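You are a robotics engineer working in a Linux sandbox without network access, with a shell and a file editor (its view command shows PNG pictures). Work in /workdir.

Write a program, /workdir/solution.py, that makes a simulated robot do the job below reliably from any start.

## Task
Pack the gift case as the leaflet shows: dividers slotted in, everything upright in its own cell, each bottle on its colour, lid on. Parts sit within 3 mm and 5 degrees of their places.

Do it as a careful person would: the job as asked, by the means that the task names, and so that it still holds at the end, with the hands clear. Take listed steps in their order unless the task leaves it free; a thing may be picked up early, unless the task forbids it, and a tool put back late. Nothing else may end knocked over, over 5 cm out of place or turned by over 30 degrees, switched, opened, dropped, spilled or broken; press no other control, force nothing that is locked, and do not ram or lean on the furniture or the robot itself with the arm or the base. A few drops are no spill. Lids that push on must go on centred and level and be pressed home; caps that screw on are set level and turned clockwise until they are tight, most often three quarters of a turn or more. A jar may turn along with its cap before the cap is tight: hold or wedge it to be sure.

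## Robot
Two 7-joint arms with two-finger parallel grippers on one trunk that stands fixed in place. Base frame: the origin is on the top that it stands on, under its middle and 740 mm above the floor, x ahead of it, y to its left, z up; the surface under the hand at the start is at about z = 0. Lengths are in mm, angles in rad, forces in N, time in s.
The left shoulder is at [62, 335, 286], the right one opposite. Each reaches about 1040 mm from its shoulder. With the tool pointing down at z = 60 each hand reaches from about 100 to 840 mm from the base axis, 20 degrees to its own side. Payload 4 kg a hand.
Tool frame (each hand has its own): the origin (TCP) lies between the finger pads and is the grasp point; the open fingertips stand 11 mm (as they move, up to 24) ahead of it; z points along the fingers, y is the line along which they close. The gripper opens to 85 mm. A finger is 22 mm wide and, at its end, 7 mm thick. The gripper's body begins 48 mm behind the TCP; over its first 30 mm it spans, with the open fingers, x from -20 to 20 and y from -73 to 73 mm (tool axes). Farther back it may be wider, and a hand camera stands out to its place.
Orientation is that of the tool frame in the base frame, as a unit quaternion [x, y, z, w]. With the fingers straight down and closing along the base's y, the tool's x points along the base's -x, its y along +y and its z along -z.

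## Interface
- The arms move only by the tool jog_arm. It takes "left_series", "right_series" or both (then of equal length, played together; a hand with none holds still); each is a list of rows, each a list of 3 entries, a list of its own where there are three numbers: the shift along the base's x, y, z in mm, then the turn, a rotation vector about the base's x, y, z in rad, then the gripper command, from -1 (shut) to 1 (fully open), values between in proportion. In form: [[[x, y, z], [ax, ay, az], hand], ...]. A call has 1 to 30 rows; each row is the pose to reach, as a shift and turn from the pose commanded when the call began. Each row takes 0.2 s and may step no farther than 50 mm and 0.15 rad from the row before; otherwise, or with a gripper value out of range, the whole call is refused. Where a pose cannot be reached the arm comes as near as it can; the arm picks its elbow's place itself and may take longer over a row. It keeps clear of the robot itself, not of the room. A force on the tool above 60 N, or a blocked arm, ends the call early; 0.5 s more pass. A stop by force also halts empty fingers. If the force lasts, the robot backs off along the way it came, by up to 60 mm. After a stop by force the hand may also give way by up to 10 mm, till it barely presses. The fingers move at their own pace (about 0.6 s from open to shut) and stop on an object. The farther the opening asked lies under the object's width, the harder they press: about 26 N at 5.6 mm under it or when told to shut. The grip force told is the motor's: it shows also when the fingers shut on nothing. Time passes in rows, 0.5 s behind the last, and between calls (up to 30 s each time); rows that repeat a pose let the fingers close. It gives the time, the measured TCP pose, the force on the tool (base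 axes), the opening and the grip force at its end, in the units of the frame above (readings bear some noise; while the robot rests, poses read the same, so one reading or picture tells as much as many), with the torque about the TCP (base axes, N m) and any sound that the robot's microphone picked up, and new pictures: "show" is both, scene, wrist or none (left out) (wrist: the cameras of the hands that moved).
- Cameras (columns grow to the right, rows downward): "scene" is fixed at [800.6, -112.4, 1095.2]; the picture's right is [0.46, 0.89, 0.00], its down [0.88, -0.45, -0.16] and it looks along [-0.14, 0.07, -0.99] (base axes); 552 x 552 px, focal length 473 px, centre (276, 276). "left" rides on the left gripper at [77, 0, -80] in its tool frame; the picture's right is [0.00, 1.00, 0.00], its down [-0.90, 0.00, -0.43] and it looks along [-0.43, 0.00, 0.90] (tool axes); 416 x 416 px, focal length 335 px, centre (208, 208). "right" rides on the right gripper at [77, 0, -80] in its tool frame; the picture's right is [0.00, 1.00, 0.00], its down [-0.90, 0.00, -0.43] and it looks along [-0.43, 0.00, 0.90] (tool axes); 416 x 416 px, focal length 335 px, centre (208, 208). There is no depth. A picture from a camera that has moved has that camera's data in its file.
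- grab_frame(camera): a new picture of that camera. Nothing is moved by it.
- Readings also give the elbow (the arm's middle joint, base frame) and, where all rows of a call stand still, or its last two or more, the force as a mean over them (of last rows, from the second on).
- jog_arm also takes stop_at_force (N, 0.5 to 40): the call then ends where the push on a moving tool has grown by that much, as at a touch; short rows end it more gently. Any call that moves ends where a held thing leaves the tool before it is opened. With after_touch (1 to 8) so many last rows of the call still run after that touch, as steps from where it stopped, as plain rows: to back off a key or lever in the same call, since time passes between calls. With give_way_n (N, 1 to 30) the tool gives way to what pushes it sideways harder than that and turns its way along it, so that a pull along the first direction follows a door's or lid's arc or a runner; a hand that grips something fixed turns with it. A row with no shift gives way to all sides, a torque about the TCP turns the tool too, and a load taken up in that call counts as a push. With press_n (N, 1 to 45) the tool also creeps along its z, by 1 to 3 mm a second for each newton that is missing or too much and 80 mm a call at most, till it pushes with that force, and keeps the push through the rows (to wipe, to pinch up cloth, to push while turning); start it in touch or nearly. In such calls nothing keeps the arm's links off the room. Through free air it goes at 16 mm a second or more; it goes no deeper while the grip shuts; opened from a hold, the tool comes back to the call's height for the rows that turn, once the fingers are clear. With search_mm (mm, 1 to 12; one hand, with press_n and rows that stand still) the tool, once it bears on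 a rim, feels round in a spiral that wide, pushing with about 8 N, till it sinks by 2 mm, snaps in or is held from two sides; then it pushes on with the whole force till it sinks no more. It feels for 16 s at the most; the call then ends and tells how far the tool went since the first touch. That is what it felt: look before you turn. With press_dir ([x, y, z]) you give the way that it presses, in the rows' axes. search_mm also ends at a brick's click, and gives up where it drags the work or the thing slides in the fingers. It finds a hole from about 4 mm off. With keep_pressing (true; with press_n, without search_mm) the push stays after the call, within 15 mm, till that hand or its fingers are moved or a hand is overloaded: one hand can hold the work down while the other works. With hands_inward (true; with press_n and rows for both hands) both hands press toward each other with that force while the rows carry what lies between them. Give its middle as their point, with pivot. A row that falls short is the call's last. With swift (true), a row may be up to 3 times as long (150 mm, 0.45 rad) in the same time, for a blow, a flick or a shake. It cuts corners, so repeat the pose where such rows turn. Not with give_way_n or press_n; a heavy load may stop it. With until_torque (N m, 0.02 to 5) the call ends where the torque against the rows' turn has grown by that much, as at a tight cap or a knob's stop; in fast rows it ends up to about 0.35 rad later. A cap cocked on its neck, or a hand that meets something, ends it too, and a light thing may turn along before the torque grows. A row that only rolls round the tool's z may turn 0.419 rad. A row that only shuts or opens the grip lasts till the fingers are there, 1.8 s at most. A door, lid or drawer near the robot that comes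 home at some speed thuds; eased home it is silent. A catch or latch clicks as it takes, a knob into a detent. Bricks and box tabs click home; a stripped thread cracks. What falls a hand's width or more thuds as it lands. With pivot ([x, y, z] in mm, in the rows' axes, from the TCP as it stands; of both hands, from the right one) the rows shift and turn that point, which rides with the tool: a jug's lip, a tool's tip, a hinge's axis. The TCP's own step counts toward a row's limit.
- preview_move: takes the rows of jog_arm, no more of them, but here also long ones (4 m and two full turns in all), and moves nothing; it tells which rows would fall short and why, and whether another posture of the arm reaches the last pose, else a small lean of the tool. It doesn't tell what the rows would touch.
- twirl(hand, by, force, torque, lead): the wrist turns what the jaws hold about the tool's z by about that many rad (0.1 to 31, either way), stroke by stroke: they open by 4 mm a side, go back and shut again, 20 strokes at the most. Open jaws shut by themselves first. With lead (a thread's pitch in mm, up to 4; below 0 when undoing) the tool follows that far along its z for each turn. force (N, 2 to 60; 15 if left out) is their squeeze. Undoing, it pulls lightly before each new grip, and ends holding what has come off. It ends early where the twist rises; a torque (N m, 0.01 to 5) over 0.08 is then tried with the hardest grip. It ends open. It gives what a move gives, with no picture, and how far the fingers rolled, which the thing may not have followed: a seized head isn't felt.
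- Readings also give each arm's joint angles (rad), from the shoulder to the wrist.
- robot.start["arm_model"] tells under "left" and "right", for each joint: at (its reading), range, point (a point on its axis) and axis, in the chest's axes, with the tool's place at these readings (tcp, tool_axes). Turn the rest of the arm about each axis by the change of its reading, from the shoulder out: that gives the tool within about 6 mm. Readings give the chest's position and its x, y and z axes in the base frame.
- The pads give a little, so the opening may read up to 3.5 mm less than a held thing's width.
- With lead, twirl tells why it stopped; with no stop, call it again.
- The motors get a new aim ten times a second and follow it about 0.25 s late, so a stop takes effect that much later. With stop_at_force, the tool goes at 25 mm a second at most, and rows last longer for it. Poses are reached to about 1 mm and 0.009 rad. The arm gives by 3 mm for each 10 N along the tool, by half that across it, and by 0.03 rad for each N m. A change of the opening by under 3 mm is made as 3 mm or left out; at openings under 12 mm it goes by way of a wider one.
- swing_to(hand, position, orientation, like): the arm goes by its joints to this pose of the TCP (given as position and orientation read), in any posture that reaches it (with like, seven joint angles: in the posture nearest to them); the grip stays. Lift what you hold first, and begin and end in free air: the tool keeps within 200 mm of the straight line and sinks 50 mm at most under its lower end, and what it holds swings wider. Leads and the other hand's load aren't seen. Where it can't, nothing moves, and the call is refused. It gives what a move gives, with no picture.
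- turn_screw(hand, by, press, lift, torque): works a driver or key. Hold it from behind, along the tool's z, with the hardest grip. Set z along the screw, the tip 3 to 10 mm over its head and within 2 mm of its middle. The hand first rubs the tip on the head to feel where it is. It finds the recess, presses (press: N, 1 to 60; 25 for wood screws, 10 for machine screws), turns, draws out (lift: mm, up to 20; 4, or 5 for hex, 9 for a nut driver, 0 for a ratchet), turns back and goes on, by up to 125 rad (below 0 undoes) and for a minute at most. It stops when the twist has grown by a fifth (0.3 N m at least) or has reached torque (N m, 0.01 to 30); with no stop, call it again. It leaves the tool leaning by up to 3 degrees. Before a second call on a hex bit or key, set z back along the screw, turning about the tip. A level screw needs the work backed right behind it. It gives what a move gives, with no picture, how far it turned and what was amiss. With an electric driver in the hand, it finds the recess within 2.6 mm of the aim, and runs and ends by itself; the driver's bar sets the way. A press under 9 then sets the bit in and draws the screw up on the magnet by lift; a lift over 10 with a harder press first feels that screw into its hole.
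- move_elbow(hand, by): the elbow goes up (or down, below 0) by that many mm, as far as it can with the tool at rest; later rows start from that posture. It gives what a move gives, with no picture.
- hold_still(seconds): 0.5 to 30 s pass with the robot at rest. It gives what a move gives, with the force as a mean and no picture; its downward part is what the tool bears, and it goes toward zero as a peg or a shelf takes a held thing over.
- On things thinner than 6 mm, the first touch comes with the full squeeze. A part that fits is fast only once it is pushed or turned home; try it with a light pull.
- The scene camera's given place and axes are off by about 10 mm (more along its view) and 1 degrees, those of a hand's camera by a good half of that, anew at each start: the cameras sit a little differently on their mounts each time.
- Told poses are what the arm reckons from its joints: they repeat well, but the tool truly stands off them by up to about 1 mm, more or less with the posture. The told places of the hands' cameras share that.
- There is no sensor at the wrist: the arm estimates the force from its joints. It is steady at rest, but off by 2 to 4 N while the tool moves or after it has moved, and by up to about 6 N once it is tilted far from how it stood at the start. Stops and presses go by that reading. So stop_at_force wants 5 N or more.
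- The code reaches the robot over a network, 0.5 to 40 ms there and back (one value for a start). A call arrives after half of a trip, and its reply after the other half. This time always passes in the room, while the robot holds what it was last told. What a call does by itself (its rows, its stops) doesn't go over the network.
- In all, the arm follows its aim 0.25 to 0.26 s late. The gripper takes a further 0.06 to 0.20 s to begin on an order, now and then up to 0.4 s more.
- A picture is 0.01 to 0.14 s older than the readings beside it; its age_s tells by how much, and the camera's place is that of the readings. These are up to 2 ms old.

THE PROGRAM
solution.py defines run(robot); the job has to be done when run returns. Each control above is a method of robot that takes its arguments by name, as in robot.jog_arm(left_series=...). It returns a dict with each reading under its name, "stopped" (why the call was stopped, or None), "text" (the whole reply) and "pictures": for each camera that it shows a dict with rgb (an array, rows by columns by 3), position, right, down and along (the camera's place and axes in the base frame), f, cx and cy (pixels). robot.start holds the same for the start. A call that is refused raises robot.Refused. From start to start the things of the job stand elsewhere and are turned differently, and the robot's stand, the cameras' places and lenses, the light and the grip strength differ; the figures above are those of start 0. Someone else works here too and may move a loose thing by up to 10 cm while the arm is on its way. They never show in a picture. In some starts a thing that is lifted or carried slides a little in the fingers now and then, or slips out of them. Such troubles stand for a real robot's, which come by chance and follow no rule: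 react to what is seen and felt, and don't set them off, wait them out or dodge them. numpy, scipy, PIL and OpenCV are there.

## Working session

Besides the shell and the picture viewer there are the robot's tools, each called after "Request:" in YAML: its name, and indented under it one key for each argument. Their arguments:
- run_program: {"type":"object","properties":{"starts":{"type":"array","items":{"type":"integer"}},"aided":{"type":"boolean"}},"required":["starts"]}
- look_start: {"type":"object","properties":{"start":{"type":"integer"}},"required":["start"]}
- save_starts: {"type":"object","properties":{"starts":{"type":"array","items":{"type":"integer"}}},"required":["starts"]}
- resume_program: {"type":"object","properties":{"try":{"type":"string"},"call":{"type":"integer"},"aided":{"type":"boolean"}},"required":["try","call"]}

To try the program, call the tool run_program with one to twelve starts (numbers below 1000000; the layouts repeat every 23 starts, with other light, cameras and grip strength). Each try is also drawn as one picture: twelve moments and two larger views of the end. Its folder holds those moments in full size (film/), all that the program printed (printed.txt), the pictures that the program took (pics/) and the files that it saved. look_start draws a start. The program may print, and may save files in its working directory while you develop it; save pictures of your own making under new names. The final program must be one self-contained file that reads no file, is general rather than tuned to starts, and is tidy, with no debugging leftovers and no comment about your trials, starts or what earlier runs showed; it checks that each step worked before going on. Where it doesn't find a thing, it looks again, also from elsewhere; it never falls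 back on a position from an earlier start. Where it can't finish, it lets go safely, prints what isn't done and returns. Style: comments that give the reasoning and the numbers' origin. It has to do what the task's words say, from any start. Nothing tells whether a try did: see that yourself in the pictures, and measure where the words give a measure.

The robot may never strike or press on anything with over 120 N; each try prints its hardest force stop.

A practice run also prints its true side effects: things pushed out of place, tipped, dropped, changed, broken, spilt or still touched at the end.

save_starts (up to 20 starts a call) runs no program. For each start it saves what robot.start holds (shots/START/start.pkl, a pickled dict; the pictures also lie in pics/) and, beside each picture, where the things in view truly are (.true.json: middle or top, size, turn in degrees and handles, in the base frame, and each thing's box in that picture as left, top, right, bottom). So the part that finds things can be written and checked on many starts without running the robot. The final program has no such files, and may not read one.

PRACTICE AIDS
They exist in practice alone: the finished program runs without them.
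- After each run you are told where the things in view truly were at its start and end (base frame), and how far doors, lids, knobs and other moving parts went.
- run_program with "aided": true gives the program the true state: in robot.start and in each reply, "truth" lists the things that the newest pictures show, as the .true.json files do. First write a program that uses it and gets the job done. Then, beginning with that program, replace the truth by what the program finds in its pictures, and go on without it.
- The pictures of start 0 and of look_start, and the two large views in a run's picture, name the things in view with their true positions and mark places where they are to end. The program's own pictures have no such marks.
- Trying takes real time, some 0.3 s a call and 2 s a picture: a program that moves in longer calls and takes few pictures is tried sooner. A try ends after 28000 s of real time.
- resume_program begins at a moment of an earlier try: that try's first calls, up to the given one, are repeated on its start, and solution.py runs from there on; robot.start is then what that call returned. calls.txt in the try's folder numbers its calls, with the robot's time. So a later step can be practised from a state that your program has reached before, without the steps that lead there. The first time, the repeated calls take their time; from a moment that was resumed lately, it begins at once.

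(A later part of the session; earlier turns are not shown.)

```bash
cd /workdir && wc -l src/* && cat src/50_job*
```

```text
   69 src/10_geometry.py
  104 src/20_shapes.py
  211 src/25_parts.py
  215 src/30_vision.py
  271 src/35_bench.py
  198 src/40_hand.py
  439 src/50_job.py
 1507 total


# ------------------------------------------------------------------------------------------
# The job
# ------------------------------------------------------------------------------------------

CARRY = 125.0     # a carried part's foot clears everything; the tallest, a packed bottle, is at 108
CLEAR = 120.0     # and so do empty fingertips
LOOK = 175.0      # the TCP's height for looking and for travel with empty fingers
HOVER = 6.0       # the gap under a part while it is lined up
SPARE = 10.0      # by how much the fingers open wider than a fallen divider
STANDOFF = 25.0   # from how far they approach it along their own axis
# Where a part is aimed, try by try, in case its measured pose is off by a little.
AIMS = [(0, 0), (0, 0), (0.7, 0), (-0.7, 0), (0, 0.7), (0, -0.7)]
OBSERVER = np.radians(50)  # the bearing from the case to the watching camera, and its slant


def clear_of_leaflet(tool):
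    """Whether camera and knuckles stay 25 mm in front of the leaflet, which stands at x = 330 at
    the most and leans back by 0.6 mm a mm."""
    x, _, z = carry(tool, [(100, 0, -80), (0, 75, -60), (0, -75, -60)]).T
    return (x > 330 - 0.6 * z + 25).all()


class Job:
    def __init__(self, robot):
        readings = dict(robot.start)
        self.left, self.right = self.hands = [Hand(robot, side, readings) for side in ("left", "right")]
        self.bench = Bench()
        self.scans = 0

    def other(self, hand):
        return self.left if hand is self.right else self.right

    def run(self):
        for hand in self.hands:
            hand.unwind()
            hand.set_opening(85)
        self.calibrate()
        *contents, lid = self.bench.parts
        for _ in range(3):
            for part in contents:
                self.pack(part)
            if self.inspect_contents():
                return self.pack(lid)
        raise Trouble("the contents do not stay in their places")

    # -- Looking round ---------------------------------------------------------------------

    def scan(self, hand):
        """Pictures of a hand's half of the table from straight above, each time from new places."""
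        aside = 25 * (self.scans // 2 % 3)
        self.scans += 1
        hand.rest()
        views, rows = [], (520, 380, 240, 100, -40)
        for x, y in [(440, y) for y in rows] + [(580, y) for y in rows[::-1]]:
            hand.move(hand.aimed((x - aside / 2, hand.sign * (y + aside), 100), 330, hand.sign * np.pi / 2, 0, 0))
            views.append(hand.look())
        hand.rest()
        return views

    def calibrate(self):
        """Calibrates both hand cameras on the case, seen from all four sides, and finds the parts."""
        for _ in range(3):
            views = self.scan(self.left) + self.scan(self.right)
            self.bench.case.frame = self.bench.spot_case(views, np.arange(0, np.pi, 0.03))
            if all(self.bench.calibrate(hand, self.circle(hand), [view for view in views if view.hand is hand])
                   for hand in self.hands):
                return self.bench.find_lost(views, EdgeMaps(views, 1.2))
        raise Missing(self.bench.case)

    def circle(self, hand, target=None):
        """Close pictures from four sides, of the case unless another point is given."""
        target = carry(self.bench.case.frame, FLOOR * UP) if target is None else target
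        views = []
        for quarter in range(4):
            goal = hand.aimed(target, 290, hand.sign * quarter * np.pi / 2, 0.36)
            if hand.reaches(goal):
                hand.move(goal)
                views.append(hand.look())
        hand.rest()
        return views

    def survey(self, part):
        """Looks for a part all over the table, and checks the case and the other parts meanwhile."""
        bench = self.bench
        self.right.rest()
        views = self.scan(self.left) + self.scan(self.right)
        maps = EdgeMaps(views, 1.2)
        if not bench.find_case(views, maps):
            return
        bench.check_seat(part, views)  # it may have slipped into its seat
        for other in bench.loose():
            if other.frame is not None and not bench.refit(other, views):
                other.frame = None
        bench.find_lost(views, maps)
        if part.home is not None and part.frame is None:
            bench.find_dropped(part, views[len(views) // 2:] + self.circle(self.right, bench.rack))

    def find_case(self, hand):
        views = self.scan(hand)
        self.bench.find_case(views, EdgeMaps(views, 1.2))

    def inspect_contents(self):
        """Before the lid hides them: whether all items still stand in their places."""
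        self.left.rest()
        views = self.circle(self.right)
        if not self.bench.refit(self.bench.case, views):
            self.find_case(self.right)
            views = self.circle(self.right)
        for part in self.bench.parts:
            if isinstance(part, Item):
                self.bench.check_seat(part, views)
        return not self.bench.loose(Item)

    # -- One part --------------------------------------------------------------------------

    def pack(self, part):
        """Whatever goes wrong, what is still held is set down, and the part is looked for afresh."""
        for _ in range(7):
            if part.frame is None:
                self.survey(part)
            if part.frame is not None and not part.packed:
                LOG("=== pack", part.name)
                try:
                    self.attempt(part)
                except Trouble as trouble:
                    print(f"Starting over with the {part.name}: {trouble}.")
                    for hand in sorted(self.hands, key=lambda hand: hand.held is not None):
                        self.put_down(hand, part)
                    part.frame = None
            if part.packed:
                return
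        raise Trouble(f"the {part.name} could not be packed")

    def attempt(self, part):
        if part.fallen:
            if not self.retrieve(part):
                return self.make_room(part)
            hand, yaw = self.right, self.seat_yaws(part)[0]
        else:
            hand, grip, yaw = self.plan(part)
            self.take(hand, part, grip)
        self.deliver(hand, part, yaw)
        self.make_sure(hand, part)

    def seat_yaws(self, part):
        """The yaws with which a hand may bring a part. Between an item's neighbours there is most room
        along the diagonals. Otherwise the holding hand's camera keeps away from the watching hand."""
        if isinstance(part, Item):
            return yaw_of(self.bench.case.frame) + np.pi / 4 + np.arange(4) * np.pi / 2
        return [yaw for yaw in yaw_of(self.bench.seat(part)) + np.array([0, np.pi]) if np.cos(yaw - OBSERVER) > 0]

    def plan(self, part):
        """Chooses the hand, its grip (the tool's pose in the part's frame) and its yaw in the case."""
        case = self.bench.case.frame
        seat = self.bench.seat(part)
        neighbours = np.array([place_of(self.bench.seat(other) if other.packed else other.frame)[:2] for other in self.bench.parts
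                               if other is not part and isinstance(other, Item) and other.frame is not None])
        options = []
        if isinstance(part, Item):
            grips = [(hand, yaw, lean) for hand in self.hands for lean in (0, -0.1, 0.1, -0.2, 0.2)
                     for yaw in np.arange(24) * np.pi / 12]
        else:  # dividers and lid stand on the right
            grips = [(self.right, yaw, 0) for yaw in (0, np.pi)]
        for hand, yaw, lean in grips:
            grip = tool_pose(part.grip, yaw, lean)
            at_part = part.frame @ grip
            if not (hand.reaches(at_part, raised(at_part, CARRY - MAT)) and clear_of_leaflet(at_part)):
                continue
            crowding = 0
            if len(neighbours):
                tips = carry(at_part, [(x, side * (part.opening / 2 + 12.5), 0) for x in (-11, 0, 11) for side in SIDES])
                gap = np.linalg.norm(tips[:, None, :2] - neighbours, axis=2).min() - 14
                crowding = max(0, 20 - gap) / 3
            for seat_yaw in self.seat_yaws(part):
                at_case = tool_pose(place_of(seat) + part.grip + (CARRY - seat[2, 3]) * UP, seat_yaw, lean)
                if hand.reaches(at_case):
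                    turn = abs(hand.heading(at_case) - hand.heading(at_part))
                    stretch = max(hand.stretch(at_part), hand.stretch(at_case))
                    awkward = abs(hand.sign * hand.heading(at_part) - np.pi / 2)
                    # The camera sees most of the case from above its middle.
                    aside = np.linalg.norm((place_of(at_case @ hand.mount) - place_of(case))[:2])
                    cost = crowding + 20 * abs(lean) + 0.3 * (turn + awkward) + stretch / 100 + aside / 50
                    options.append((cost, hand, grip, seat_yaw))
        if not options:
            raise Trouble(f"the {part.name} is out of reach")
        return min(options, key=lambda option: option[0])[1:]

    def take(self, hand, part, grip):
        """Looks at the part twice on the way down, grips it and lifts it straight up."""
        self.other(hand).rest()
        hand.rise(LOOK)
        hand.opening = part.opening
        # A long part needs distance to fit in the picture, and a divider shows its length only from aside.
        first = part.frame @ grip
        first[:3, 3] = first[0, 3] - 45 * isinstance(part, Divider), first[1, 3], LOOK + part.half[0]
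        hand.move(first)
        views = []
        for gap in (part.depth + 12, 0):
            views.append(hand.look())
            if not self.bench.refit(part, views, judged=np.s_[-1:], proof=0.5):
                raise Missing(part)
            goal = raised(part.frame @ grip, gap)
            if gap:
                hand.move(raised(goal, max(CLEAR + fingertip(0) - goal[2, 3], 0)))
            else:
                hand.settle(np.eye(4), raised(goal, hand.tool[2, 3] - goal[2, 3]), 1.0)
            if hand.lower(goal):
                raise Missing(part)
        part.frame = part.facing(part.frame, hand.heading(hand.tool))
        hand.grasp(part, part.width)
        hand.rise(hand.tool[2, 3] + CARRY - part.frame[2, 3])

    def put_down(self, hand, part):
        """Sets a part down where it came from, if the hand still holds it, and withdraws. A divider
        that had fallen is held above the holders, and is laid on them."""
        if hand.held is not None and part.fallen:
            hand.lower(raised(hand.tool, MAT - hand.tool[2, 3]))
        elif hand.held is not None:
            hand.rise(hand.tool[2, 3] + CARRY - (hand.tool @ hand.held)[2, 3])
            self.other(hand).rest()
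            hand.held = pinched(hand.held)
            hand.move(raised(part.frame, CARRY - part.frame[2, 3]) @ inverse(hand.held))
            for aside in AIMS:  # a divider may have to be offered to its holder several times
                above = part.frame @ pose((*aside, 25))
                hand.lower(above @ inverse(hand.held))
                hand.settle(hand.held, above, 0.3)
                hand.nudge(-26 * UP, step=1.5, touch=6)
                if (hand.tool @ hand.held)[2, 3] < part.frame[2, 3] + 6:
                    break
        hand.release()
        hand.nudge(-30 * hand.tool[:3, 2], step=10)
        hand.rise(LOOK)

    def seat(self, part, yaw, height=0, aside=(0, 0)):
        """A part's pose above its seat, for a hand that comes at a given yaw."""
        return part.facing(self.bench.seat(part) @ pose((*aside, height)), yaw)

    def views_of(self, hand, part):
        """Dividers and the lid hide their own ends from the hand's camera, so the other hand watches."""
        return [hand.look()] if isinstance(part, Item) else [hand.look(), self.other(hand).look()]

    def measure(self, hand, part):
        """Measures how the part is held; gives its foot's place over the seat, and its tilt."""
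        frame = self.bench.sight(part, hand.tool @ pinched(hand.held), self.views_of(hand, part), (0, -4, -8))
        hand.held = inverse(hand.tool) @ frame
        foot, tilt = self.bench.misplacement(part, frame)
        LOG("   foot", foot, "tilt", round(tilt * 1e3), "held", place_of(hand.held))
        return foot, tilt

    def deliver(self, hand, part, yaw):
        """Carries the held part to the case and leaves it in its seat."""
        other, height = self.other(hand), CARRY - MAT - part.seat[2, 3]
        for _ in range(3):
            hand.move(self.seat(part, yaw, height) @ inverse(hand.held))
            if not isinstance(part, Item):
                other.opening = 85
                target = np.r_[place_of(self.bench.seat(part))[:2], part.height + 25]
                other.move(other.aimed(target, 310, OBSERVER + np.pi, OBSERVER))
            try:
                self.measure(hand, part)
                hand.settle(hand.held, self.seat(part, yaw, height), 1.5)
                return self.insert(hand, part, yaw)
            except Missing as trouble:
                if trouble.thing is not self.bench.case:
                    raise
                print(f"Looking round: {trouble}.")
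                hand.rest()
                self.find_case(other)
        raise Missing(self.bench.case)

    def insert(self, hand, part, yaw):
        """Lines the part up just above the case, lowers it in and lets go once it is down."""
        hover = part.entry + HOVER
        for aside in AIMS:
            hand.lower(self.seat(part, yaw, hover, aside) @ inverse(hand.held))
            for _ in range(3):
                hand.settle(hand.held, self.seat(part, yaw, hover, aside), part.aim)
                foot, tilt = self.measure(hand, part)
                if np.hypot(*(foot[:2] - aside)) < 1.5 * part.aim and tilt < 0.015 and foot[2] > part.entry + 1:
                    break
            # A part that catches at one end pivots in the fingers before any force shows, so the
            # first few mm are checked by eye.
            if not hand.nudge((part.entered - foot[2]) * UP, step=1.0, touch=6):
                before = tilt
                foot, tilt = self.measure(hand, part)
                if foot[2] < part.entered + 3 and tilt < before + 0.02 and np.hypot(*foot[:2]) < TOLERANCE:
                    hand.nudge((part.release - foot[2]) * UP, step=2.0, touch=part.push)
                    foot, tilt = self.bench.misplacement(part, hand.tool @ hand.held)
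                    LOG("   down", foot)
                    if foot[2] < max(part.release, 0) + 6:  # it may have slid down a little meanwhile
                        return hand.release()
            LOG("   BLOCKED")
            hand.nudge((hover + 4 - self.bench.misplacement(part, hand.tool @ hand.held)[0][2]) * UP)
            self.measure(hand, part)
        raise Trouble(f"the {part.name} does not go in")

    def make_sure(self, hand, part):
        """Looks whether a part sits in its seat. A divider or the lid is pressed home if it stands high."""
        above = raised(hand.tool, max(LOOK - hand.tool[2, 3], 50))
        hand.move(above, 25)
        if isinstance(part, Item):
            self.bench.check_seat(part, [hand.look()])
            if not part.packed:
                self.bench.check_seat(part, self.circle(hand))
            return
        seat = self.seat(part, hand.heading(above))
        for _ in range(3):
            part.frame = self.bench.sight(part, seat, self.views_of(hand, part), (0, 5, 11, 17))
            foot, tilt = self.bench.misplacement(part, part.frame)
            LOG("   seated", foot, "tilt", round(tilt * 1e3))
            part.packed = np.hypot(*foot[:2]) < TOLERANCE and foot[2] + tilt * part.half[0] < 2.5
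            if part.packed:
                return
            hand.set_opening(0)
            top = carry(seat, (part.height + fingertip(0)) * UP)
            hand.lower(pose(top + (foot[2] + 5) * UP))
            hand.lower(pose(top - 8 * UP), 1.0, part.push + 5)
            hand.move(above, 25)
        raise Trouble(f"the {part.name} does not go home")

    # -- A divider that has slipped and fallen over ----------------------------------------

    def grips_on_fallen(self, part):
        """Yields (cost, grip, width) for every way in which the right hand can get at the divider:
        by its faces from the top or the foot, or by its long edges from either face."""
        hand, obstacles = self.right, self.bench.solids(part) + self.bench.holders
        obstacles = [solid for solid in obstacles if solid.distance(place_of(part.frame)[None]) < 250]
        half = part.height / 2
        # Each way: a roll about the divider's length, the width, and the tips' height above its middle.
        ways = [(roll, part.width, half - depth) for roll in (0, np.pi) for depth in (part.depth, 11)]
        ways += [(side * np.pi / 2 + skew, part.height, part.width / 2 - half * abs(skew) - depth)
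                 for side in SIDES for skew in (0, -0.13, 0.13, -0.26, 0.26) for depth in (2.5, 4.5, 9)]
        for roll, width, tips in ways:
            points = gripper(width, width + SPARE)
            # The end across from the camera stays free for the other hand.
            for yaw, along in product((0, np.pi), np.arange(46 - part.half[0], part.half[0] - 9, 4.5)):
                grip = (pose(half * UP, (roll, 0, 0)) @ upright(0, 0, 0, yaw)
                        @ tool_pose((-along, 0, tips + fingertip(width)), 0))
                tool = part.frame @ grip
                tilt, above = np.pi - tilt_of(tool), backed(tool, STANDOFF)
                if tilt > 1.0 or carry(tool, points)[:, 2].min() < MAT - 2.5 or not hand.reaches(
                        tool, above, raised(above, CARRY)):
                    continue
                path = np.vstack([carry(frame, points) for frame in (tool, above, raised(above, 25))])
                room = min(solid.distance(path) for solid in obstacles)
                if room > 1.5:
                    skew = abs(wrap(roll, np.pi / 2))
                    yield tips / 4 - min(room, 6) + 3 * tilt + 6 * skew + abs(along) / 15 - 12 * (roll == 0), grip, width

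    def retrieve(self, part):
        """Leaves the divider in the right hand, held as if from its holder; false if there is no way at it."""
        hand = self.right
        options = list(self.grips_on_fallen(part))
        if not options:
            return False
        _, grip, width = min(options, key=lambda option: option[0])
        LOG("grip", _, len(options), width, place_of(grip), np.degrees(np.pi - tilt_of(part.frame @ grip)))
        goal, hand.opening = part.frame @ grip, width + SPARE
        above = backed(goal, STANDOFF)
        hand.move(raised(above, max(LOOK - above[2, 3], 0)))
        hand.lower(above)
        hand.settle(np.eye(4), above, 0.7)
        hand.lower(goal, step=2.0)
        hand.grasp(part, width)
        if hand.held[0, 0] > 0:  # its x axis is to point away from the camera, as after any grip
            hand.held = hand.held @ upright(0, 0, 0, np.pi)
        hand.rise(hand.tool[2, 3] + CARRY - MAT)
        if np.linalg.norm(place_of(grip) - part.grip) > 5:
            self.turn_up(part)
        part.fallen, part.frame = False, part.facing(part.home, -np.pi / 2)
        return True

    def turn_up(self, part):
        """The left hand takes the divider by its free end and turns its top to the right hand, which
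        takes it anew. They meet above the holders, each leaning 45 degrees to its own side."""
        left, right = self.hands
        middle, length = pose(part.height / 2 * UP), part.half[0]
        meeting = tool_pose(self.bench.rack + (-40, 40, 140 + 0.75 * length), np.pi / 2, -np.pi / 4)
        # The pose in which the divider is taken anew, with its x axis toward the left hand.
        turned = meeting @ POINTING_DOWN @ inverse(middle)
        meeting[:3, 3] -= meeting[:3, :3] @ place_of(right.held @ middle)
        right.move(meeting, 25)
        part.frame = right.tool @ right.held
        ends = [pose((length - 20 + fingertip(part.width), 0, part.height / 2), (0, np.pi / 2, 0)) @ tool_pose((0, 0, 0), yaw)
                for yaw in (0, np.pi)]
        grip = min(ends, key=lambda end: sum(abs(left.heading(frame @ end) - np.pi * 0.8) for frame in (part.frame, turned)))
        self.pass_on(part, right, left, grip)
        left.move(turned @ inverse(left.held), 15)
        part.frame = left.tool @ left.held
        self.pass_on(part, left, right, tool_pose(part.grip, 0))
        left.rest()

    @staticmethod
    def pass_on(part, giver, taker, grip):
        """One hand takes a divider by its faces from the other, which draws back."""
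        goal = part.frame @ grip
        taker.opening = 24
        taker.move(backed(goal, 35), 25)
        if taker.lower(goal):
            raise Missing(part)
        taker.grasp(part, part.width)
        giver.release()
        giver.move(backed(giver.tool, 60), 15)

    def make_room(self, part):
        """A short divider waits till its fellows are packed. If there are none, the lid is in the way:
        it is set down crosswise on the bare strip of table to the right of the mat."""
        fellows = [other for other in self.bench.loose(type(part)) if other.frame is not None and not other.fallen]
        if fellows:
            other = fellows[-1]
            part.frame, part.fallen, other.frame = other.frame, False, None
            part.home, other.home = other.home, part.home
            return
        lid, part.frame = self.bench.lid, None
        aside = upright(self.bench.rack[0] - 70, self.bench.rack[1] - 212, 0, np.pi)
        if lid.frame is None or lid.ground < MAT:
            raise Trouble(f"there is no way at the {part.name}")
        try:
            self.take(self.right, lid, self.plan(lid)[1])
            lid.frame, lid.ground = aside, 0
        finally:
            self.put_down(self.right, lid)


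def run(robot):
    job = Job(robot)
    try:
        job.run()
    except Trouble as trouble:
        print(f"Stopped: {trouble}.")
    for hand in job.hands:
        try:
            hand.rest()
        except Trouble as trouble:
            print(f"Not withdrawn: {trouble}.")
    left = [part.name for part in job.bench.loose()]
    print("Not done: " + ", ".join(left) + "." if left else "The case is packed and closed.")
```

```bash
cd /workdir && cat src/35_bench*
```

```text
# ------------------------------------------------------------------------------------------
# The bench: where everything stands
# ------------------------------------------------------------------------------------------

ARM_ERROR = 0.5  # the tool stands off its told place by up to 1 mm, differently in each posture
TOLERANCE = 2.6  # the task's 3 mm, less what the measurement may err by


class Trouble(Exception):
    """A step cannot be done."""


class Missing(Trouble):
    def __init__(self, thing):
        super().__init__(f"the {thing.name} is not where it was last seen")
        self.thing = thing


def tone(colours):
    """Colours on a scale where hue counts fully, and exposure by a third."""
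    logs = np.log(np.asarray(colours, float) + 10)
    return logs - 0.65 * logs.mean(-1, keepdims=True)


def median_colour(samples):
    samples = np.vstack(samples)
    return np.median(samples, 0) if len(samples) else np.full(3, 128.0)


class Bench:
    def __init__(self):
        self.parts = leaflet()
        self.case, self.lid = Case(self.parts), self.parts[-1]

    def loose(self, kind=Part):
        return [part for part in self.parts if isinstance(part, kind) and not part.packed]

    def seat(self, part):
        return self.case.frame @ part.seat

    @property
    def holders(self):
        return [block.within(part.home) for part in self.parts if isinstance(part, Divider) and part.home is not None
                for block in part.holder]

    @property
    def rack(self):
        """The middle of the dividers' holders."""
        return np.mean([block.middle for block in self.holders], 0)

    def solids(self, *but):
        return [solid.within(thing.frame) for thing in [self.case, *self.loose()]
                if thing not in but and thing.frame is not None for solid in thing.shape.solids]

    def fit_pose(self, thing, views, frame, judged=slice(None)):
        """Measures a thing near a pose; gives its support in the `judged` views, and the new pose.
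        The wider search is a second choice, since it can take one edge for another."""
        doubt = ((4, 4, 4, 0.15, 0.08, 0.04) if thing.fallen else
                 (4, 4, 0.5, 1e-4, 1e-4, 1e-4 if isinstance(thing, Item) else 0.03))
        shape, solids, fits = thing.shape, self.solids(thing), []
        for reaches in ((4, 3, 2, 1.5), (14, 10, 7, 5, 3, 2, 1.5)):
            fits.append(Fit(lambda x: [(view, view.camera, shape, frame @ pose(x[:3], x[3:])) for view in views],
                            np.zeros(6), doubt, reaches, solids))
            if fits[-1].support(judged) > 0.7:
                break
        fit = max(fits, key=lambda fit: fit.support(judged))
        x = fit.x if thing.fallen else fit.x * (1, 1, 0, 0, 0, 1)
        LOG("refit", thing.name, len(fits), place_of(frame @ pose(x[:3])), fit.x, round(fit.support(judged), 2), fit.in_sight[-2:], fit.in_sight.sum())
        return fit.support(judged), frame @ pose(x[:3], x[3:])

    def refit(self, thing, views, frame=None, judged=slice(None), proof=None):
        """Updates a thing's pose from near where it was; false if it is not seen there."""
        support, frame = self.fit_pose(thing, views, thing.frame if frame is None else frame, judged)
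        if support < (proof or thing.proof):
            return False
        thing.frame = frame
        return True

    def check_seat(self, part, views):
        """Counts a part as packed if it is seen in its seat, and as lost if it is not seen near it."""
        part.packed, part.fallen, part.frame = False, False, None
        if self.refit(part, views, self.seat(part), proof=part.proof_in_seat):
            part.packed = np.linalg.norm(self.misplacement(part, part.frame)[0]) < TOLERANCE
            LOG("   seated", self.misplacement(part, part.frame)[0], "tilt 0")

    def sight(self, part, frame, views, slides):
        """Measures the case together with a part in or above it, and gives the part's pose.

        Only their places relative to each other matter. The first view sets the frame; a second
        one, from the other arm, may be off by that arm's own error (0.7 mm, 4 mrad). Between pads
        or in grooves the part can only slide and pivot in its own plane; several starts are tried.
        """
        case, grip = self.case.shape, pose((part.height - part.depth / 2) * UP)

        def stage(x):
            cameras = [views[0].camera] + [view.camera @ pose(x[10:13], x[13:]) for view in views[1:]]
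            placed = frame @ grip @ pose(x[4:7], x[7:10]) @ inverse(grip)
            return [(view, camera, shape, where) for view, camera in zip(views, cameras)
                    for shape, where in ((case, upright(*x[:4])), (part.shape, placed))]

        of_case, of_part = np.s_[0::2], np.s_[1::2]
        doubt = [3, 3, 0.5, 0.02, 1.2, 0.5, 4, 0.003, part.swing, 0.002] + ([0.7] * 3 + [0.004] * 3) * len(views[1:])
        starts = [(0, slide, pivot) for pivot in (0, 0.04, -0.04) for slide in slides] + [(-4, 0, 0), (4, 0, 0)]
        solids, fits = self.solids(self.case, part) + views[0].fingers * len(views[1:]), []
        for along, slide, pivot in starts:
            start = np.zeros(len(doubt))
            start[[0, 1, 2, 3, 4, 6, 8]] = *place_of(self.case.frame), yaw_of(self.case.frame), along, slide, pivot
            fits.append(Fit(stage, start, doubt, (7, 5, 3, 2, 1.5, 1.5), solids))
            if min(fits[-1].support(of_case), fits[-1].support(of_part)) > 0.82:
                break
        # A later, less likely start has to do clearly better than the first.
        fit = max(fits, key=lambda fit: fit.support(of_case) + fit.support(of_part) + 0.03 * (fit is fits[0]))
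        LOG("sight", len(fits), "sup", fit.hits / np.maximum(fit.in_sight, 1), fit.in_sight, "dcase", fit.x[:3] - place_of(self.case.frame), round(1e3 * (fit.x[3] - yaw_of(self.case.frame)), 1), "dpart", fit.x[4:7], (fit.x[7:10] * 1e3).round())
        if fit.least_support(of_case) < 0.57:  # from this close: over 0.7 if right, mostly under 0.4 if wrong
            raise Missing(self.case)
        self.case.frame = upright(*fit.x[:2], MAT, fit.x[3])
        if fit.support(of_part) < part.proof_in_seat:
            raise Missing(part)
        return raised(stage(fit.x)[1][3], MAT - fit.x[2])

    def misplacement(self, part, frame):
        """How a pose differs from a part's seat: its foot in the seat's axes, and its tilt."""
        offset = inverse(self.seat(part)) @ frame
        return place_of(offset), tilt_of(offset)

    def spot_case(self, views, yaws, rises=(0,)):
        """Where the empty case seems to be to cameras that are not calibrated, hence in blurred maps.
        To a camera that is off along its line of sight, it seems higher or lower as well."""
        maps = EdgeMaps(views, 2.5)
        score, frame = max((next(maps.matches(self.case.marks, yaws, 1, 0, MAT + rise)) for rise in rises),
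                           key=lambda match: match[0])
        LOG("spot", score, place_of(frame), yaw_of(frame))
        # The black dot tells which way round it stands; the place across from it is white.
        dark, light = (median_colour([view.colours(carry(frame, circle(0, row * PITCH / 2, FLOOR, 5)[:, :3]))
                                      for view in views]).sum() for row in (1, -1))
        return frame if dark < light else frame @ upright(0, 0, 0, np.pi)

    def calibrate(self, hand, around, others):
        """Fits a hand camera's mount together with the case; false if the pictures disagree.

        In pictures from `around` the case, an error of the mount turns with the hand while the
        case stays, which tells the two apart. Its first estimate is refined on the dots, which lie
        too far apart to be taken for each other, and then on all edges in all pictures.
        """
        hand.mount = NOMINAL_MOUNT
        yaws = yaw_of(self.case.frame) + np.linspace(-0.06, 0.06, 5)
        seeming = [self.spot_case([view], yaws, (-12, 0, 12)) for view in around]
        first = np.linalg.lstsq(np.vstack([np.c_[np.eye(3, 2), -view.camera[:3, :3]] for view in around]),
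                                np.concatenate([place_of(frame) - MAT * UP for frame in seeming]), rcond=None)[0]
        x = [*first[:2], MAT, yaw_of(seeming[0]), *first[2:], 0, 0, 0]

        def stage(x):
            return [(view, pose(error) @ view.tool @ NOMINAL_MOUNT @ pose(x[4:7], x[7:10]), shape, upright(*x[:4]))
                    for view, error in zip(views, x[10:].reshape(-1, 3))]

        dots = Shape(self.case.dots.values(), self.case.empty.solids)
        for views, shape, reaches in ((around, dots, (10, 8, 5, 3, 2)), (around + others, self.case.empty, (3, 2, 1.5, 1.5))):
            fit = Fit(stage, [*x, *np.zeros(3 * len(views))],
                      [10, 10, 1, 0.05] + [6] * 3 + [0.015] * 3 + [ARM_ERROR] * 3 * len(views), reaches)
            x = fit.x[:10]
        LOG("calibrate", hand.side, x[:4], x[4:7], x[7:] * 1e3, round(fit.support(), 2), fit.least_support(np.s_[:len(around)]), first)
        if fit.least_support(np.s_[:len(around)]) < 0.75:
            return False
        hand.mount, self.case.frame = NOMINAL_MOUNT @ pose(x[4:7], x[7:]), upright(*x[:2], MAT, x[3])
        return True

    def find_case(self, views, maps):
        """Finds the case again; false if it is not seen. Nobody turns it right round."""
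        if self.refit(self.case, views):
            return True
        yaws = yaw_of(self.case.frame) + np.arange(-1, 1, 0.02)
        return any(self.refit(self.case, views, frame)
                   for _, frame in maps.matches(self.case.marks, yaws, 12, 10))

    def find_lost(self, views, maps):
        """Searches the mat round the case for the parts that have no pose, large ones first.
        A divider that has left its holder may lie anyhow, and is left to `find_dropped`."""
        for thing in [self.case, *self.loose()]:
            if thing.frame is not None:
                maps.occupy(thing)
        for kind in (Lid, Item, LongDivider, ShortDivider):
            lost = [part for part in self.loose(kind) if part.frame is None and part.home is None]
            if lost:
                (self.find_items if kind is Item else self.find_alike)(lost, views, maps)
        for part in self.loose(Divider):
            if part.home is None:
                part.home = part.frame

    def find_alike(self, parts, views, maps):
        """Gives upright parts of one oblong shape the best matches that a fit bears out."""
        yaws = np.arange(0, np.pi, 2.2 / parts[0].half[0])  # the ends stay within the maps' blur
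        matches = maps.matches(parts[0].marks, yaws, len(parts) + 6, 15, parts[0].ground)
        for part in parts:
            if any(self.refit(part, views, frame) for _, frame in matches):
                maps.occupy(part)

    def find_dropped(self, part, views):
        """A divider mostly drops back into its holder. Otherwise it is tried at every lean, on the
        mat and on top of the holders."""
        part.fallen = False
        _, part.frame = self.fit_pose(part, views, part.home)
        if self.evidence(part, views, part.frame) > 0.6:
            return
        x, y, _ = self.rack
        maps = EdgeMaps(views, 2.0, (x - 170, x + 150), (y - 220, y + 220))
        maps.occupy(self.case)
        part.fallen, frames = True, []
        for roll, rest in product(np.radians(np.arange(0, 91, 15)), (0, HOLDER)):
            attitude = pose((rest + part.width / 2 * np.sin(roll)) * UP, (roll, 0, 0))
            marks = moved(attitude, part.shape.edges)
            marks[:, 2] = 7 * np.round(marks[:, 2] / 7)  # so that few planes do
            yaws = np.arange(0, 2 * np.pi, 4 / part.half[0])
            frames += [self.fit_pose(part, views, frame @ attitude)[1] for _, frame in maps.matches(marks, yaws, 2, 12)]
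        upside_down = pose(part.height * UP, (np.pi, 0, 0))
        found = [(self.evidence(part, views, frame @ flip), frame @ flip) for frame in frames
                 for flip in (np.eye(4), upside_down)]
        evidence, frame = max(found, key=lambda fit: fit[0])
        for e, f in sorted(found, key=lambda fit: -fit[0])[:6]: LOG("   cand", round(e, 2), carry(f, 28 * UP), f[:3, 2])
        LOG("fallen", evidence, frame)
        part.frame, part.fallen = (frame, True) if evidence > 0.5 else (None, False)

    def evidence(self, part, views, frame):
        """The support of a divider's lengthwise edges and of its ends and slots, as a geometric mean.
        Edges that lie on known things do not count, and few edges in sight count for little."""
        edges, solids = part.shape.edges, [solid.grown(2.5) for solid in self.solids(part)]
        if carry(frame, edges[:, :3])[:, 2].min() < MAT - 2:
            return 0.0
        pieces = [Shape([edges[edges[:, 3].round() == along]], part.shape.solids) for along in (1, 0)]
        fits = [Fit(lambda _: [(view, view.camera, piece, frame) for view in views], [], [], (), solids)
                for piece in pieces]
        LOG('    ev', carry(frame, 28 * UP), frame[:3, 2], np.array([fit.hits.sum() / (fit.in_sight.sum() + 60) for fit in fits]))
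        return np.sqrt(np.prod([fit.hits.sum() / (fit.in_sight.sum() + 60) for fit in fits]))

    def find_items(self, items, views, maps):
        """Finds the round tops, and shares them out among the items by colour."""
        marks = np.vstack(list({item.height: item.marks for item in items}.values()))
        # True tops score 0.5 or more, anything else under 0.3.
        matches = list(maps.matches(marks, [0], len(items), 28))
        frames = [frame for score, frame in matches if score > 0.33]
        if not frames:
            return
        known = self.solids()
        seen = [self.colours_at(frame, views, known + [Cylinder(19.5, 0, 94, other) for other in frames
                                                       if other is not frame]) for frame in frames]
        apart = np.linalg.norm(tone(seen)[:, None] - tone([item.colours for item in items]), axis=3)
        costs = apart @ (1.0, 0.5)  # tops are often overexposed
        LOG("tops", np.array([s for s, _ in matches]))
        pairs = list(zip(*linear_sum_assignment(costs)))
        LOG("costs", np.array([costs[a, b] for a, b in pairs]), "margin", min([costs[a, d] + costs[c, b] - costs[a, b] - costs[c, d] for a, b in pairs for c, d in pairs if a != c] or [9]).__round__(2))
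        for found, item in pairs:
            items[item].frame = frames[found]
        for item in items:
            if item.frame is not None and self.refit(item, views):
                maps.occupy(item)
            else:
                item.frame = None

    @staticmethod
    def colours_at(frame, views, solids):
        """The colours of the side and the top of whichever item stands at a place."""
        sides, tops = [np.zeros((0, 3))], []
        for view in views:
            eye = carry(inverse(frame), place_of(view.camera))
            tops.append(view.colours(carry(frame, circle(0, 0, 90, 5, 8)[:, :3]), solids))
            if np.hypot(*eye[:2]) > 0.25 * eye[2]:  # from steeper above, the shoulder hides the label
                angles = np.arctan2(eye[1], eye[0]) + np.linspace(-0.7, 0.7, 5)
                points = [(14 * np.cos(angle), 14 * np.sin(angle), z) for angle in angles for z in range(12, 37, 6)]
                sides.append(view.colours(carry(frame, points), solids))
        return median_colour(sides), median_colour(tops)
```

```bash
cd /workdir && cat src/10* src/20* src/25*
```

```text
from itertools import product

import cv2
import numpy as np
from scipy.optimize import linear_sum_assignment
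from scipy.spatial.transform import Rotation

# ------------------------------------------------------------------------------------------
# Poses: 4 x 4 matrices, in mm and rad
# ------------------------------------------------------------------------------------------

UP = np.array([0.0, 0.0, 1.0])


def pose(place=(0, 0, 0), turn=(0, 0, 0)):
    """A pose from a place and a turn, given as a rotation vector or a matrix."""
    turn = np.array(turn, float)
    result = np.eye(4)
    result[:3, :3] = turn if turn.ndim == 2 else cv2.Rodrigues(turn)[0]
    result[:3, 3] = place
    return result


def upright(x, y, z=0.0, yaw=0.0):
    return pose((x, y, z), (0, 0, yaw))


def inverse(frame):
    return pose(-frame[:3, 3] @ frame[:3, :3], frame[:3, :3].T)


def carry(frame, points):
    """Points given in a frame, expressed in that frame's parent."""
    return np.asarray(points, float) @ frame[:3, :3].T + frame[:3, 3]


def place_of(frame):
    return frame[:3, 3].copy()


def yaw_of(frame):
    return np.arctan2(frame[1, 0], frame[0, 0])


def turn_between(start, end):
    """The rotation vector, in base axes, that turns one frame's axes into the other's."""
    return Rotation.from_matrix(end[:3, :3] @ start[:3, :3].T).as_rotvec()


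def raised(frame, by):
    return pose(by * UP) @ frame


def backed(tool, by):
    """A tool pose, drawn back along its fingers."""
    return tool @ pose(-by * UP)


def tilt_of(frame):
    return np.arccos(np.clip(frame[2, 2], -1, 1))


def wrap(angle, period=2 * np.pi):
    return (angle + period / 2) % period - period / 2


def unit(vectors):
    return vectors / (np.linalg.norm(vectors, axis=-1, keepdims=True) + 1e-12)


# ------------------------------------------------------------------------------------------
# Shapes: the edges that a camera can see of a thing, and the solids that hide other edges
# ------------------------------------------------------------------------------------------

def line(start, end, step=3.0):
    """Samples along an edge: rows of a point and the edge's direction there."""
    start, end = np.array(start, float), np.array(end, float)
    count = max(2, round(np.linalg.norm(end - start) / step))
    points = start + np.outer((np.arange(count) + 0.5) / count, end - start)
    return np.hstack([points, np.tile(unit(end - start), (count, 1))])


def circle(x, y, z, radius, count=32):
    angle = np.arange(count) * 2 * np.pi / count
    cos, sin = np.cos(angle), np.sin(angle)
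    return np.c_[x + radius * cos, y + radius * sin, 0 * cos + z, -sin, cos, 0 * cos]


def rectangle(half_x, half_y, z, step=3.0):
    corners = [(-half_x, -half_y, z), (half_x, -half_y, z), (half_x, half_y, z), (-half_x, half_y, z)]
    return np.vstack([line(corners[k - 1], corners[k], step) for k in range(4)])


def moved(frame, edges):
    return np.hstack([carry(frame, edges[:, :3]), edges[:, 3:] @ frame[:3, :3].T])


class Box:
    """A solid between two corners of a frame."""

    def __init__(self, low, high, frame=np.eye(4)):
        self.low, self.high, self.frame = np.minimum(low, high), np.maximum(low, high), frame
        self.middle = carry(frame, (self.low + self.high) / 2)

    def within(self, frame):
        return Box(self.low, self.high, frame @ self.frame)

    def grown(self, by):
        return Box(self.low - by, self.high + by, self.frame)

    def span(self, start, step):
        """Where lines start + t * step, in the box's own frame, enter and leave it."""
        step = np.where(abs(step) < 1e-9, 1e-9, step)
        one, other = (self.low - start) / step, (self.high - start) / step
        return np.minimum(one, other).max(1), np.maximum(one, other).min(1)

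    def distance(self, points):
        """From the nearest of some points to the box; below 0 if that point lies inside."""
        own = carry(inverse(self.frame), points)
        beyond = np.maximum(self.low - own, own - self.high)
        return (np.linalg.norm(np.maximum(beyond, 0), axis=1) + np.minimum(beyond.max(1), 0)).min()

    def hides(self, points, eye):
        """Whether the lines from points to an eye run through the solid for more than a graze."""
        own = inverse(self.frame)
        start = carry(own, points)
        enter, leave = self.span(start, unit(carry(own, eye) - start))
        return np.minimum(leave, np.linalg.norm(points - eye, axis=1)) - np.maximum(enter, 0) > 1.0


class Cylinder(Box):
    """A solid round a frame's z axis."""

    def __init__(self, radius, bottom, top, frame=np.eye(4)):
        super().__init__((-radius, -radius, bottom), (radius, radius, top), frame)

    def within(self, frame):
        return Cylinder(self.high[0], self.low[2], self.high[2], frame @ self.frame)

    def span(self, start, step):
        enter, leave = super().span(start, step)
        a = (step[:, :2] ** 2).sum(1) + 1e-12
        middle = -(start[:, :2] * step[:, :2]).sum(1) / a
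        square = middle ** 2 - ((start[:, :2] ** 2).sum(1) - self.high[0] ** 2) / a
        half = np.sqrt(np.maximum(square, 0))
        return np.maximum(enter, middle - half), np.minimum(leave, middle + half)


class Shape:
    """A rigid thing in its own frame. Its `outline` edges are rounded or faint, so they count
    only where they stand out against the background."""

    def __init__(self, edges, solids=(), outline=()):
        self.edges, self.solids = np.vstack([*edges, *outline]), list(solids)
        self.outline = np.arange(len(self.edges)) >= sum(map(len, edges))

    def within(self, frame):
        edges = moved(frame, self.edges)
        return Shape([edges[~self.outline]], [solid.within(frame) for solid in self.solids],
                     [edges[self.outline]])

    def __add__(self, other):
        return Shape([self.edges[~self.outline], other.edges[~other.outline]], self.solids + other.solids,
                     [self.edges[self.outline], other.edges[other.outline]])

    def shows(self, eye):
        """Which edges count from a viewpoint that is given in the shape's frame."""
        shown = np.ones(len(self.edges), bool)
        points = self.edges[self.outline, :3]
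        for solid in self.solids if len(points) else ():
            shown[self.outline] &= ~solid.hides(points, 2 * points - eye)
        return shown


# ------------------------------------------------------------------------------------------
# The parts. Sizes in mm are measured on the parts themselves. Each part's frame lies in the
# middle of its foot, with x along its length and z up.
# ------------------------------------------------------------------------------------------

MAT = 8.0       # the top of the mat that everything stands on
FLOOR = 6.0     # the case's floor, above its foot
SHOULDER = 28.0  # the step that the lid comes to rest on
RIM = 50.0
PITCH = 45.0    # from cell to cell
CROSSINGS = PITCH * np.array([-1.5, -0.5, 0.5, 1.5])  # the short dividers' places along the case
DIVIDER_HEIGHT = 56.0
HOLDER = 14.0   # the height of the blocks that the dividers stand between
SIDES = (-1, 1)


def split(half, gaps, clear):
    """The stretches of -half..half that stay `clear` away from each gap."""
    ends = [-half, *[gap + side * clear for gap in gaps for side in SIDES], half]
    return list(zip(ends[::2], ends[1::2]))


def case_shape(dots):
    """Inner walls 222 x 87 with grooves 3.8 wide, a bevelled rim, a lip of 237 x 102 that takes
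    the lid, and a body of 244 x 109."""
    edges = [*dots, rectangle(111, 43.5, FLOOR, 6)]
    solids = [Box((-122, -54.5, 0), (122, 54.5, FLOOR - 0.5))]
    for side in SIDES:
        for offset in (-1.9, 1.9):
            feet = [(x + offset, side * 43.5) for x in CROSSINGS] + [(side * 111, offset)]
            edges += [line((*foot, FLOOR + 3), (*foot, RIM - 6), 4) for foot in feet]
        for inner, outer, top in ((0, 11, SHOULDER), (0, 7.3, RIM - 9), (0, 5.2, RIM - 3), (1.1, 5.2, RIM - 0.5)):
            solids += [Box((-111 - outer, side * (43.5 + inner), 0), (111 + outer, side * (43.5 + outer), top)),
                       Box((side * (111 + inner), -43.5 - outer, 0), (side * (111 + outer), 43.5 + outer, top))]
    outline = [rectangle(111 + out, 43.5 + out, z, 4)
               for out, z in ((5.2, RIM - 0.5), (7.3, RIM - 9), (10.9, SHOULDER), (10.9, 0))]
    return Shape(edges, solids, outline)


def divider_shape(half, slots, slots_up):
    """A board 3 thick. Its slots are 3.8 wide and reach half way; on their side all corners
    are tapered over 6 mm, which the edges leave out."""
    top = DIVIDER_HEIGHT
    slotted, plain, inward = (top, 0, -1) if slots_up else (0, top, 1)
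    edges = []
    for y in (-1.5, 1.5):
        edges.append(line((-half, y, plain), (half, y, plain)))
        edges += [line((a, y, slotted), (b, y, slotted)) for a, b in split(half - 3, slots, 5)]
        edges += [line((side * half, y, plain), (side * half, y, slotted + 6 * inward), 2) for side in SIDES]
        edges += [line((x + side * 1.9, y, top / 2), (x + side * 1.9, y, slotted + 6 * inward))
                  for x in slots for side in SIDES]
    edges += [line((side * half, -1, plain), (side * half, 1, plain)) for side in SIDES]
    return Shape(edges, [Box((-half, -1.5, 0), (half, 1.5, top))])


def lid_shape():
    """A box of 244 x 109 x 78, with a handle of 70 x 14 x 18 whose edges are rounded."""
    corners = [line((a * 122, b * 54.5, 0), (a * 122, b * 54.5, 78)) for a in SIDES for b in SIDES]
    return Shape([rectangle(122, 54.5, 78), rectangle(122, 54.5, 0), *corners],
                 [Box((-122, -54.5, 0), (122, 54.5, 78)), Box((-35, -7, 78), (35, 7, 96))])


class Thing:
    """Something on the mat. `marks` are the level edges that it is searched by, and `half` is
    half the size of its footprint."""

    proof = 0.55    # the share of its edges that must be found for it to count as seen
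    ground = MAT    # the height that it stands at
    frame = None    # where it was last seen
    fallen = False  # whether it then lay or leaned


class Case(Thing):
    """The case with what is packed in it. Bottles hide its dots, but the dividers' tops stay in sight."""

    name, half = "case", np.array([122, 54.5])
    proof = 0.65  # in its grain, even a wrong pose finds half of the edges

    def __init__(self, parts):
        self.parts = parts
        self.dots = {part: circle(*place_of(part.seat), 15.7) for part in parts
                     if isinstance(part, Item) and part.name != "measure"}
        self.empty = case_shape(self.dots.values())

    @property
    def shape(self):
        return sum((Shape([part.top], part.shape.solids).within(part.seat) for part in self.parts if part.packed),
                   self.empty)

    @property
    def marks(self):
        return np.vstack([rectangle(114, 46.5, RIM, 2), *[dot for part, dot in self.dots.items() if not part.packed],
                          *[moved(part.seat, part.top) for part in self.parts if part.packed]])


class Part(Thing):
    """A thing to pack. Heights of its foot count from its seat, which is a pose in the case."""

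    depth = 16     # from its top down to the fingertips
    release = 0    # the height that it is lowered to before the fingers let go
    push = 10      # N; well above the 2 to 4 N by which the force reading errs
    aim = 0.6      # how closely it is lined up: a cell leaves a bottle 1.5 mm a side
    squeeze = 0    # the opening asked for in order to hold it
    swing = 0.04   # how far it is apt to pivot between the fingers
    proof_in_seat = 0.5
    top = np.zeros((0, 6))  # the edges that it adds to the case's
    home = None    # a divider's pose in its holder
    packed = False

    def __init__(self, name, shape, marks, half, seat):
        self.name, self.shape, self.seat = name, shape, seat
        self.marks, self.half = np.vstack(marks), np.array(half, float)

    @property
    def grip(self):
        """Where the TCP is when it is held from above."""
        return (self.height - self.depth + fingertip(self.width)) * UP

    def facing(self, frame, yaw):
        """The same pose or its half turn, whichever has its x axis nearer to a yaw."""
        return frame @ upright(0, 0, 0, np.pi * np.round((yaw - yaw_of(frame)) / np.pi))


class Divider(Part):
    height, width, opening = DIVIDER_HEIGHT, 3, 14  # the lid may stand just 25 mm from a divider
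    aim = 0.35                                      # the grooves leave it 0.5 mm at each end
    entry, entered = RIM - FLOOR, RIM - FLOOR - 6   # it first meets the case; it is in the grooves

    def __init__(self, name, half, slots, slots_up, blocks, seat):
        marks = [line((-half, y, self.height), (half, y, self.height), 2) for y in (-1.5, 1.5)]
        # Crosswise marks beyond the ends count against an edge that runs on.
        marks += [line((side * x, -2, self.height), (side * x, 2, self.height), 1.5)
                  for side in SIDES for x in np.arange(half, half + 12, 3)]
        super().__init__(name, divider_shape(half, slots, slots_up), marks, (half, 1.5), seat)
        self.top = self.shape.edges[self.shape.edges[:, 2] == self.height]
        self.holder = [Box((side * blocks - 6, -8, 0), (side * blocks + 6, 8, HOLDER)) for side in SIDES]


class LongDivider(Divider):
    def __init__(self):
        super().__init__("long divider", 113.5, CROSSINGS, True, 75, upright(0, 0, FLOOR))


class ShortDivider(Divider):
    """It is held right over the crossing, so the fingertips must stop above the long divider.
    From there it slides down its grooves."""

    entry, release = DIVIDER_HEIGHT, Part.depth + 1

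    def __init__(self, number, x):
        super().__init__(f"short divider {number}", 46, [0], False, 25, upright(x, 0, FLOOR, np.pi / 2))


class Item(Part):
    """A bottle, the tube or the measure, as a stack of cylinders (radius, bottom, top). All three
    end in a top of 28 mm: a cap or cork with a chamfer of 1 mm, or the measure's sharp rim."""

    width, opening = 28, 40
    entry, entered = DIVIDER_HEIGHT, RIM - FLOOR - 6
    swing = 0.008  # it hangs plumb under the grip

    def __init__(self, name, column, row, stack, colours, hollow=False):
        self.height, self.colours = stack[-1][2] + 1, colours
        top = [circle(0, 0, self.height - 0.3, radius) for radius in (11.5, 14.5)] if hollow else [
            circle(0, 0, self.height - 0.5, 13.7)]
        outline = [circle(0, 0, z, radius, 48) for radius, low, high in stack
                   for z in np.linspace(low, high, round((high - low) / 3) + 1)]
        solids = [Cylinder(radius - 0.1, low, high) for radius, low, high in stack]
        super().__init__(name, Shape(top, [*solids, Cylinder(10, 0, self.height - 1)], outline),
                         [circle(0, 0, self.height, 14, 64)], (stack[0][0],) * 2,
                         upright(column * PITCH, row * PITCH / 2, FLOOR))

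    def facing(self, frame, yaw):
        return upright(*place_of(frame), yaw)


class Tube(Item):
    """Card and cork, which the full grip would crush."""

    squeeze = Item.width - 2.5  # about 7 N


class Lid(Part):
    height, width, opening = 96, 14, 36
    entry, entered = RIM - SHOULDER, RIM - SHOULDER - 6
    proof_in_seat = 0.7      # the open case alone bears out half of its edges
    release, push = -10, 20  # it is pressed home; the arm gives by 6 mm under that force

    def __init__(self):
        super().__init__("lid", lid_shape(), [rectangle(122, 54.5, 78), rectangle(35, 7, 94, 1)], (122, 54.5),
                         upright(0, 0, SHOULDER))


def leaflet():
    """The parts in the leaflet's order. Row 1 is the one with the black dot. The colours are
    those of an item's side and of its top in an evenly exposed picture."""
    parts = [LongDivider()] + [ShortDivider(k + 1, x) for k, x in enumerate(CROSSINGS)]
    parts += [Item("measure", 0, -1, [(18, 0, 1), (14.5, 69, 85)], [(86, 88, 90), (200, 200, 200)], True),
              Tube("recipe tube", 0, 1, [(16.6, 1, 67), (14, 72, 89)], [(30, 30, 30), (210, 175, 130)])]
    parts += [Item(name + " bottle", column, row, [(19.5, 4, 62), (14, 77, 93)], colours)
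              for name, column, row, *colours in (
                  ("green", 2, 1, (48, 78, 51), (100, 180, 120)),
                  ("yellow", 1, 1, (131, 118, 40), (250, 245, 115)),
                  ("orange", -1, 1, (160, 93, 46), (250, 165, 85)),
                  ("red", -2, 1, (106, 44, 46), (220, 92, 100)),
                  ("blue", 2, -1, (79, 91, 140), (135, 162, 245)),
                  ("purple", 1, -1, (73, 44, 71), (145, 90, 155)),
                  ("brown", -1, -1, (81, 57, 45), (168, 112, 90)),
                  ("cream", -2, -1, (134, 123, 106), (252, 248, 228)))]
    return parts + [Lid()]
```

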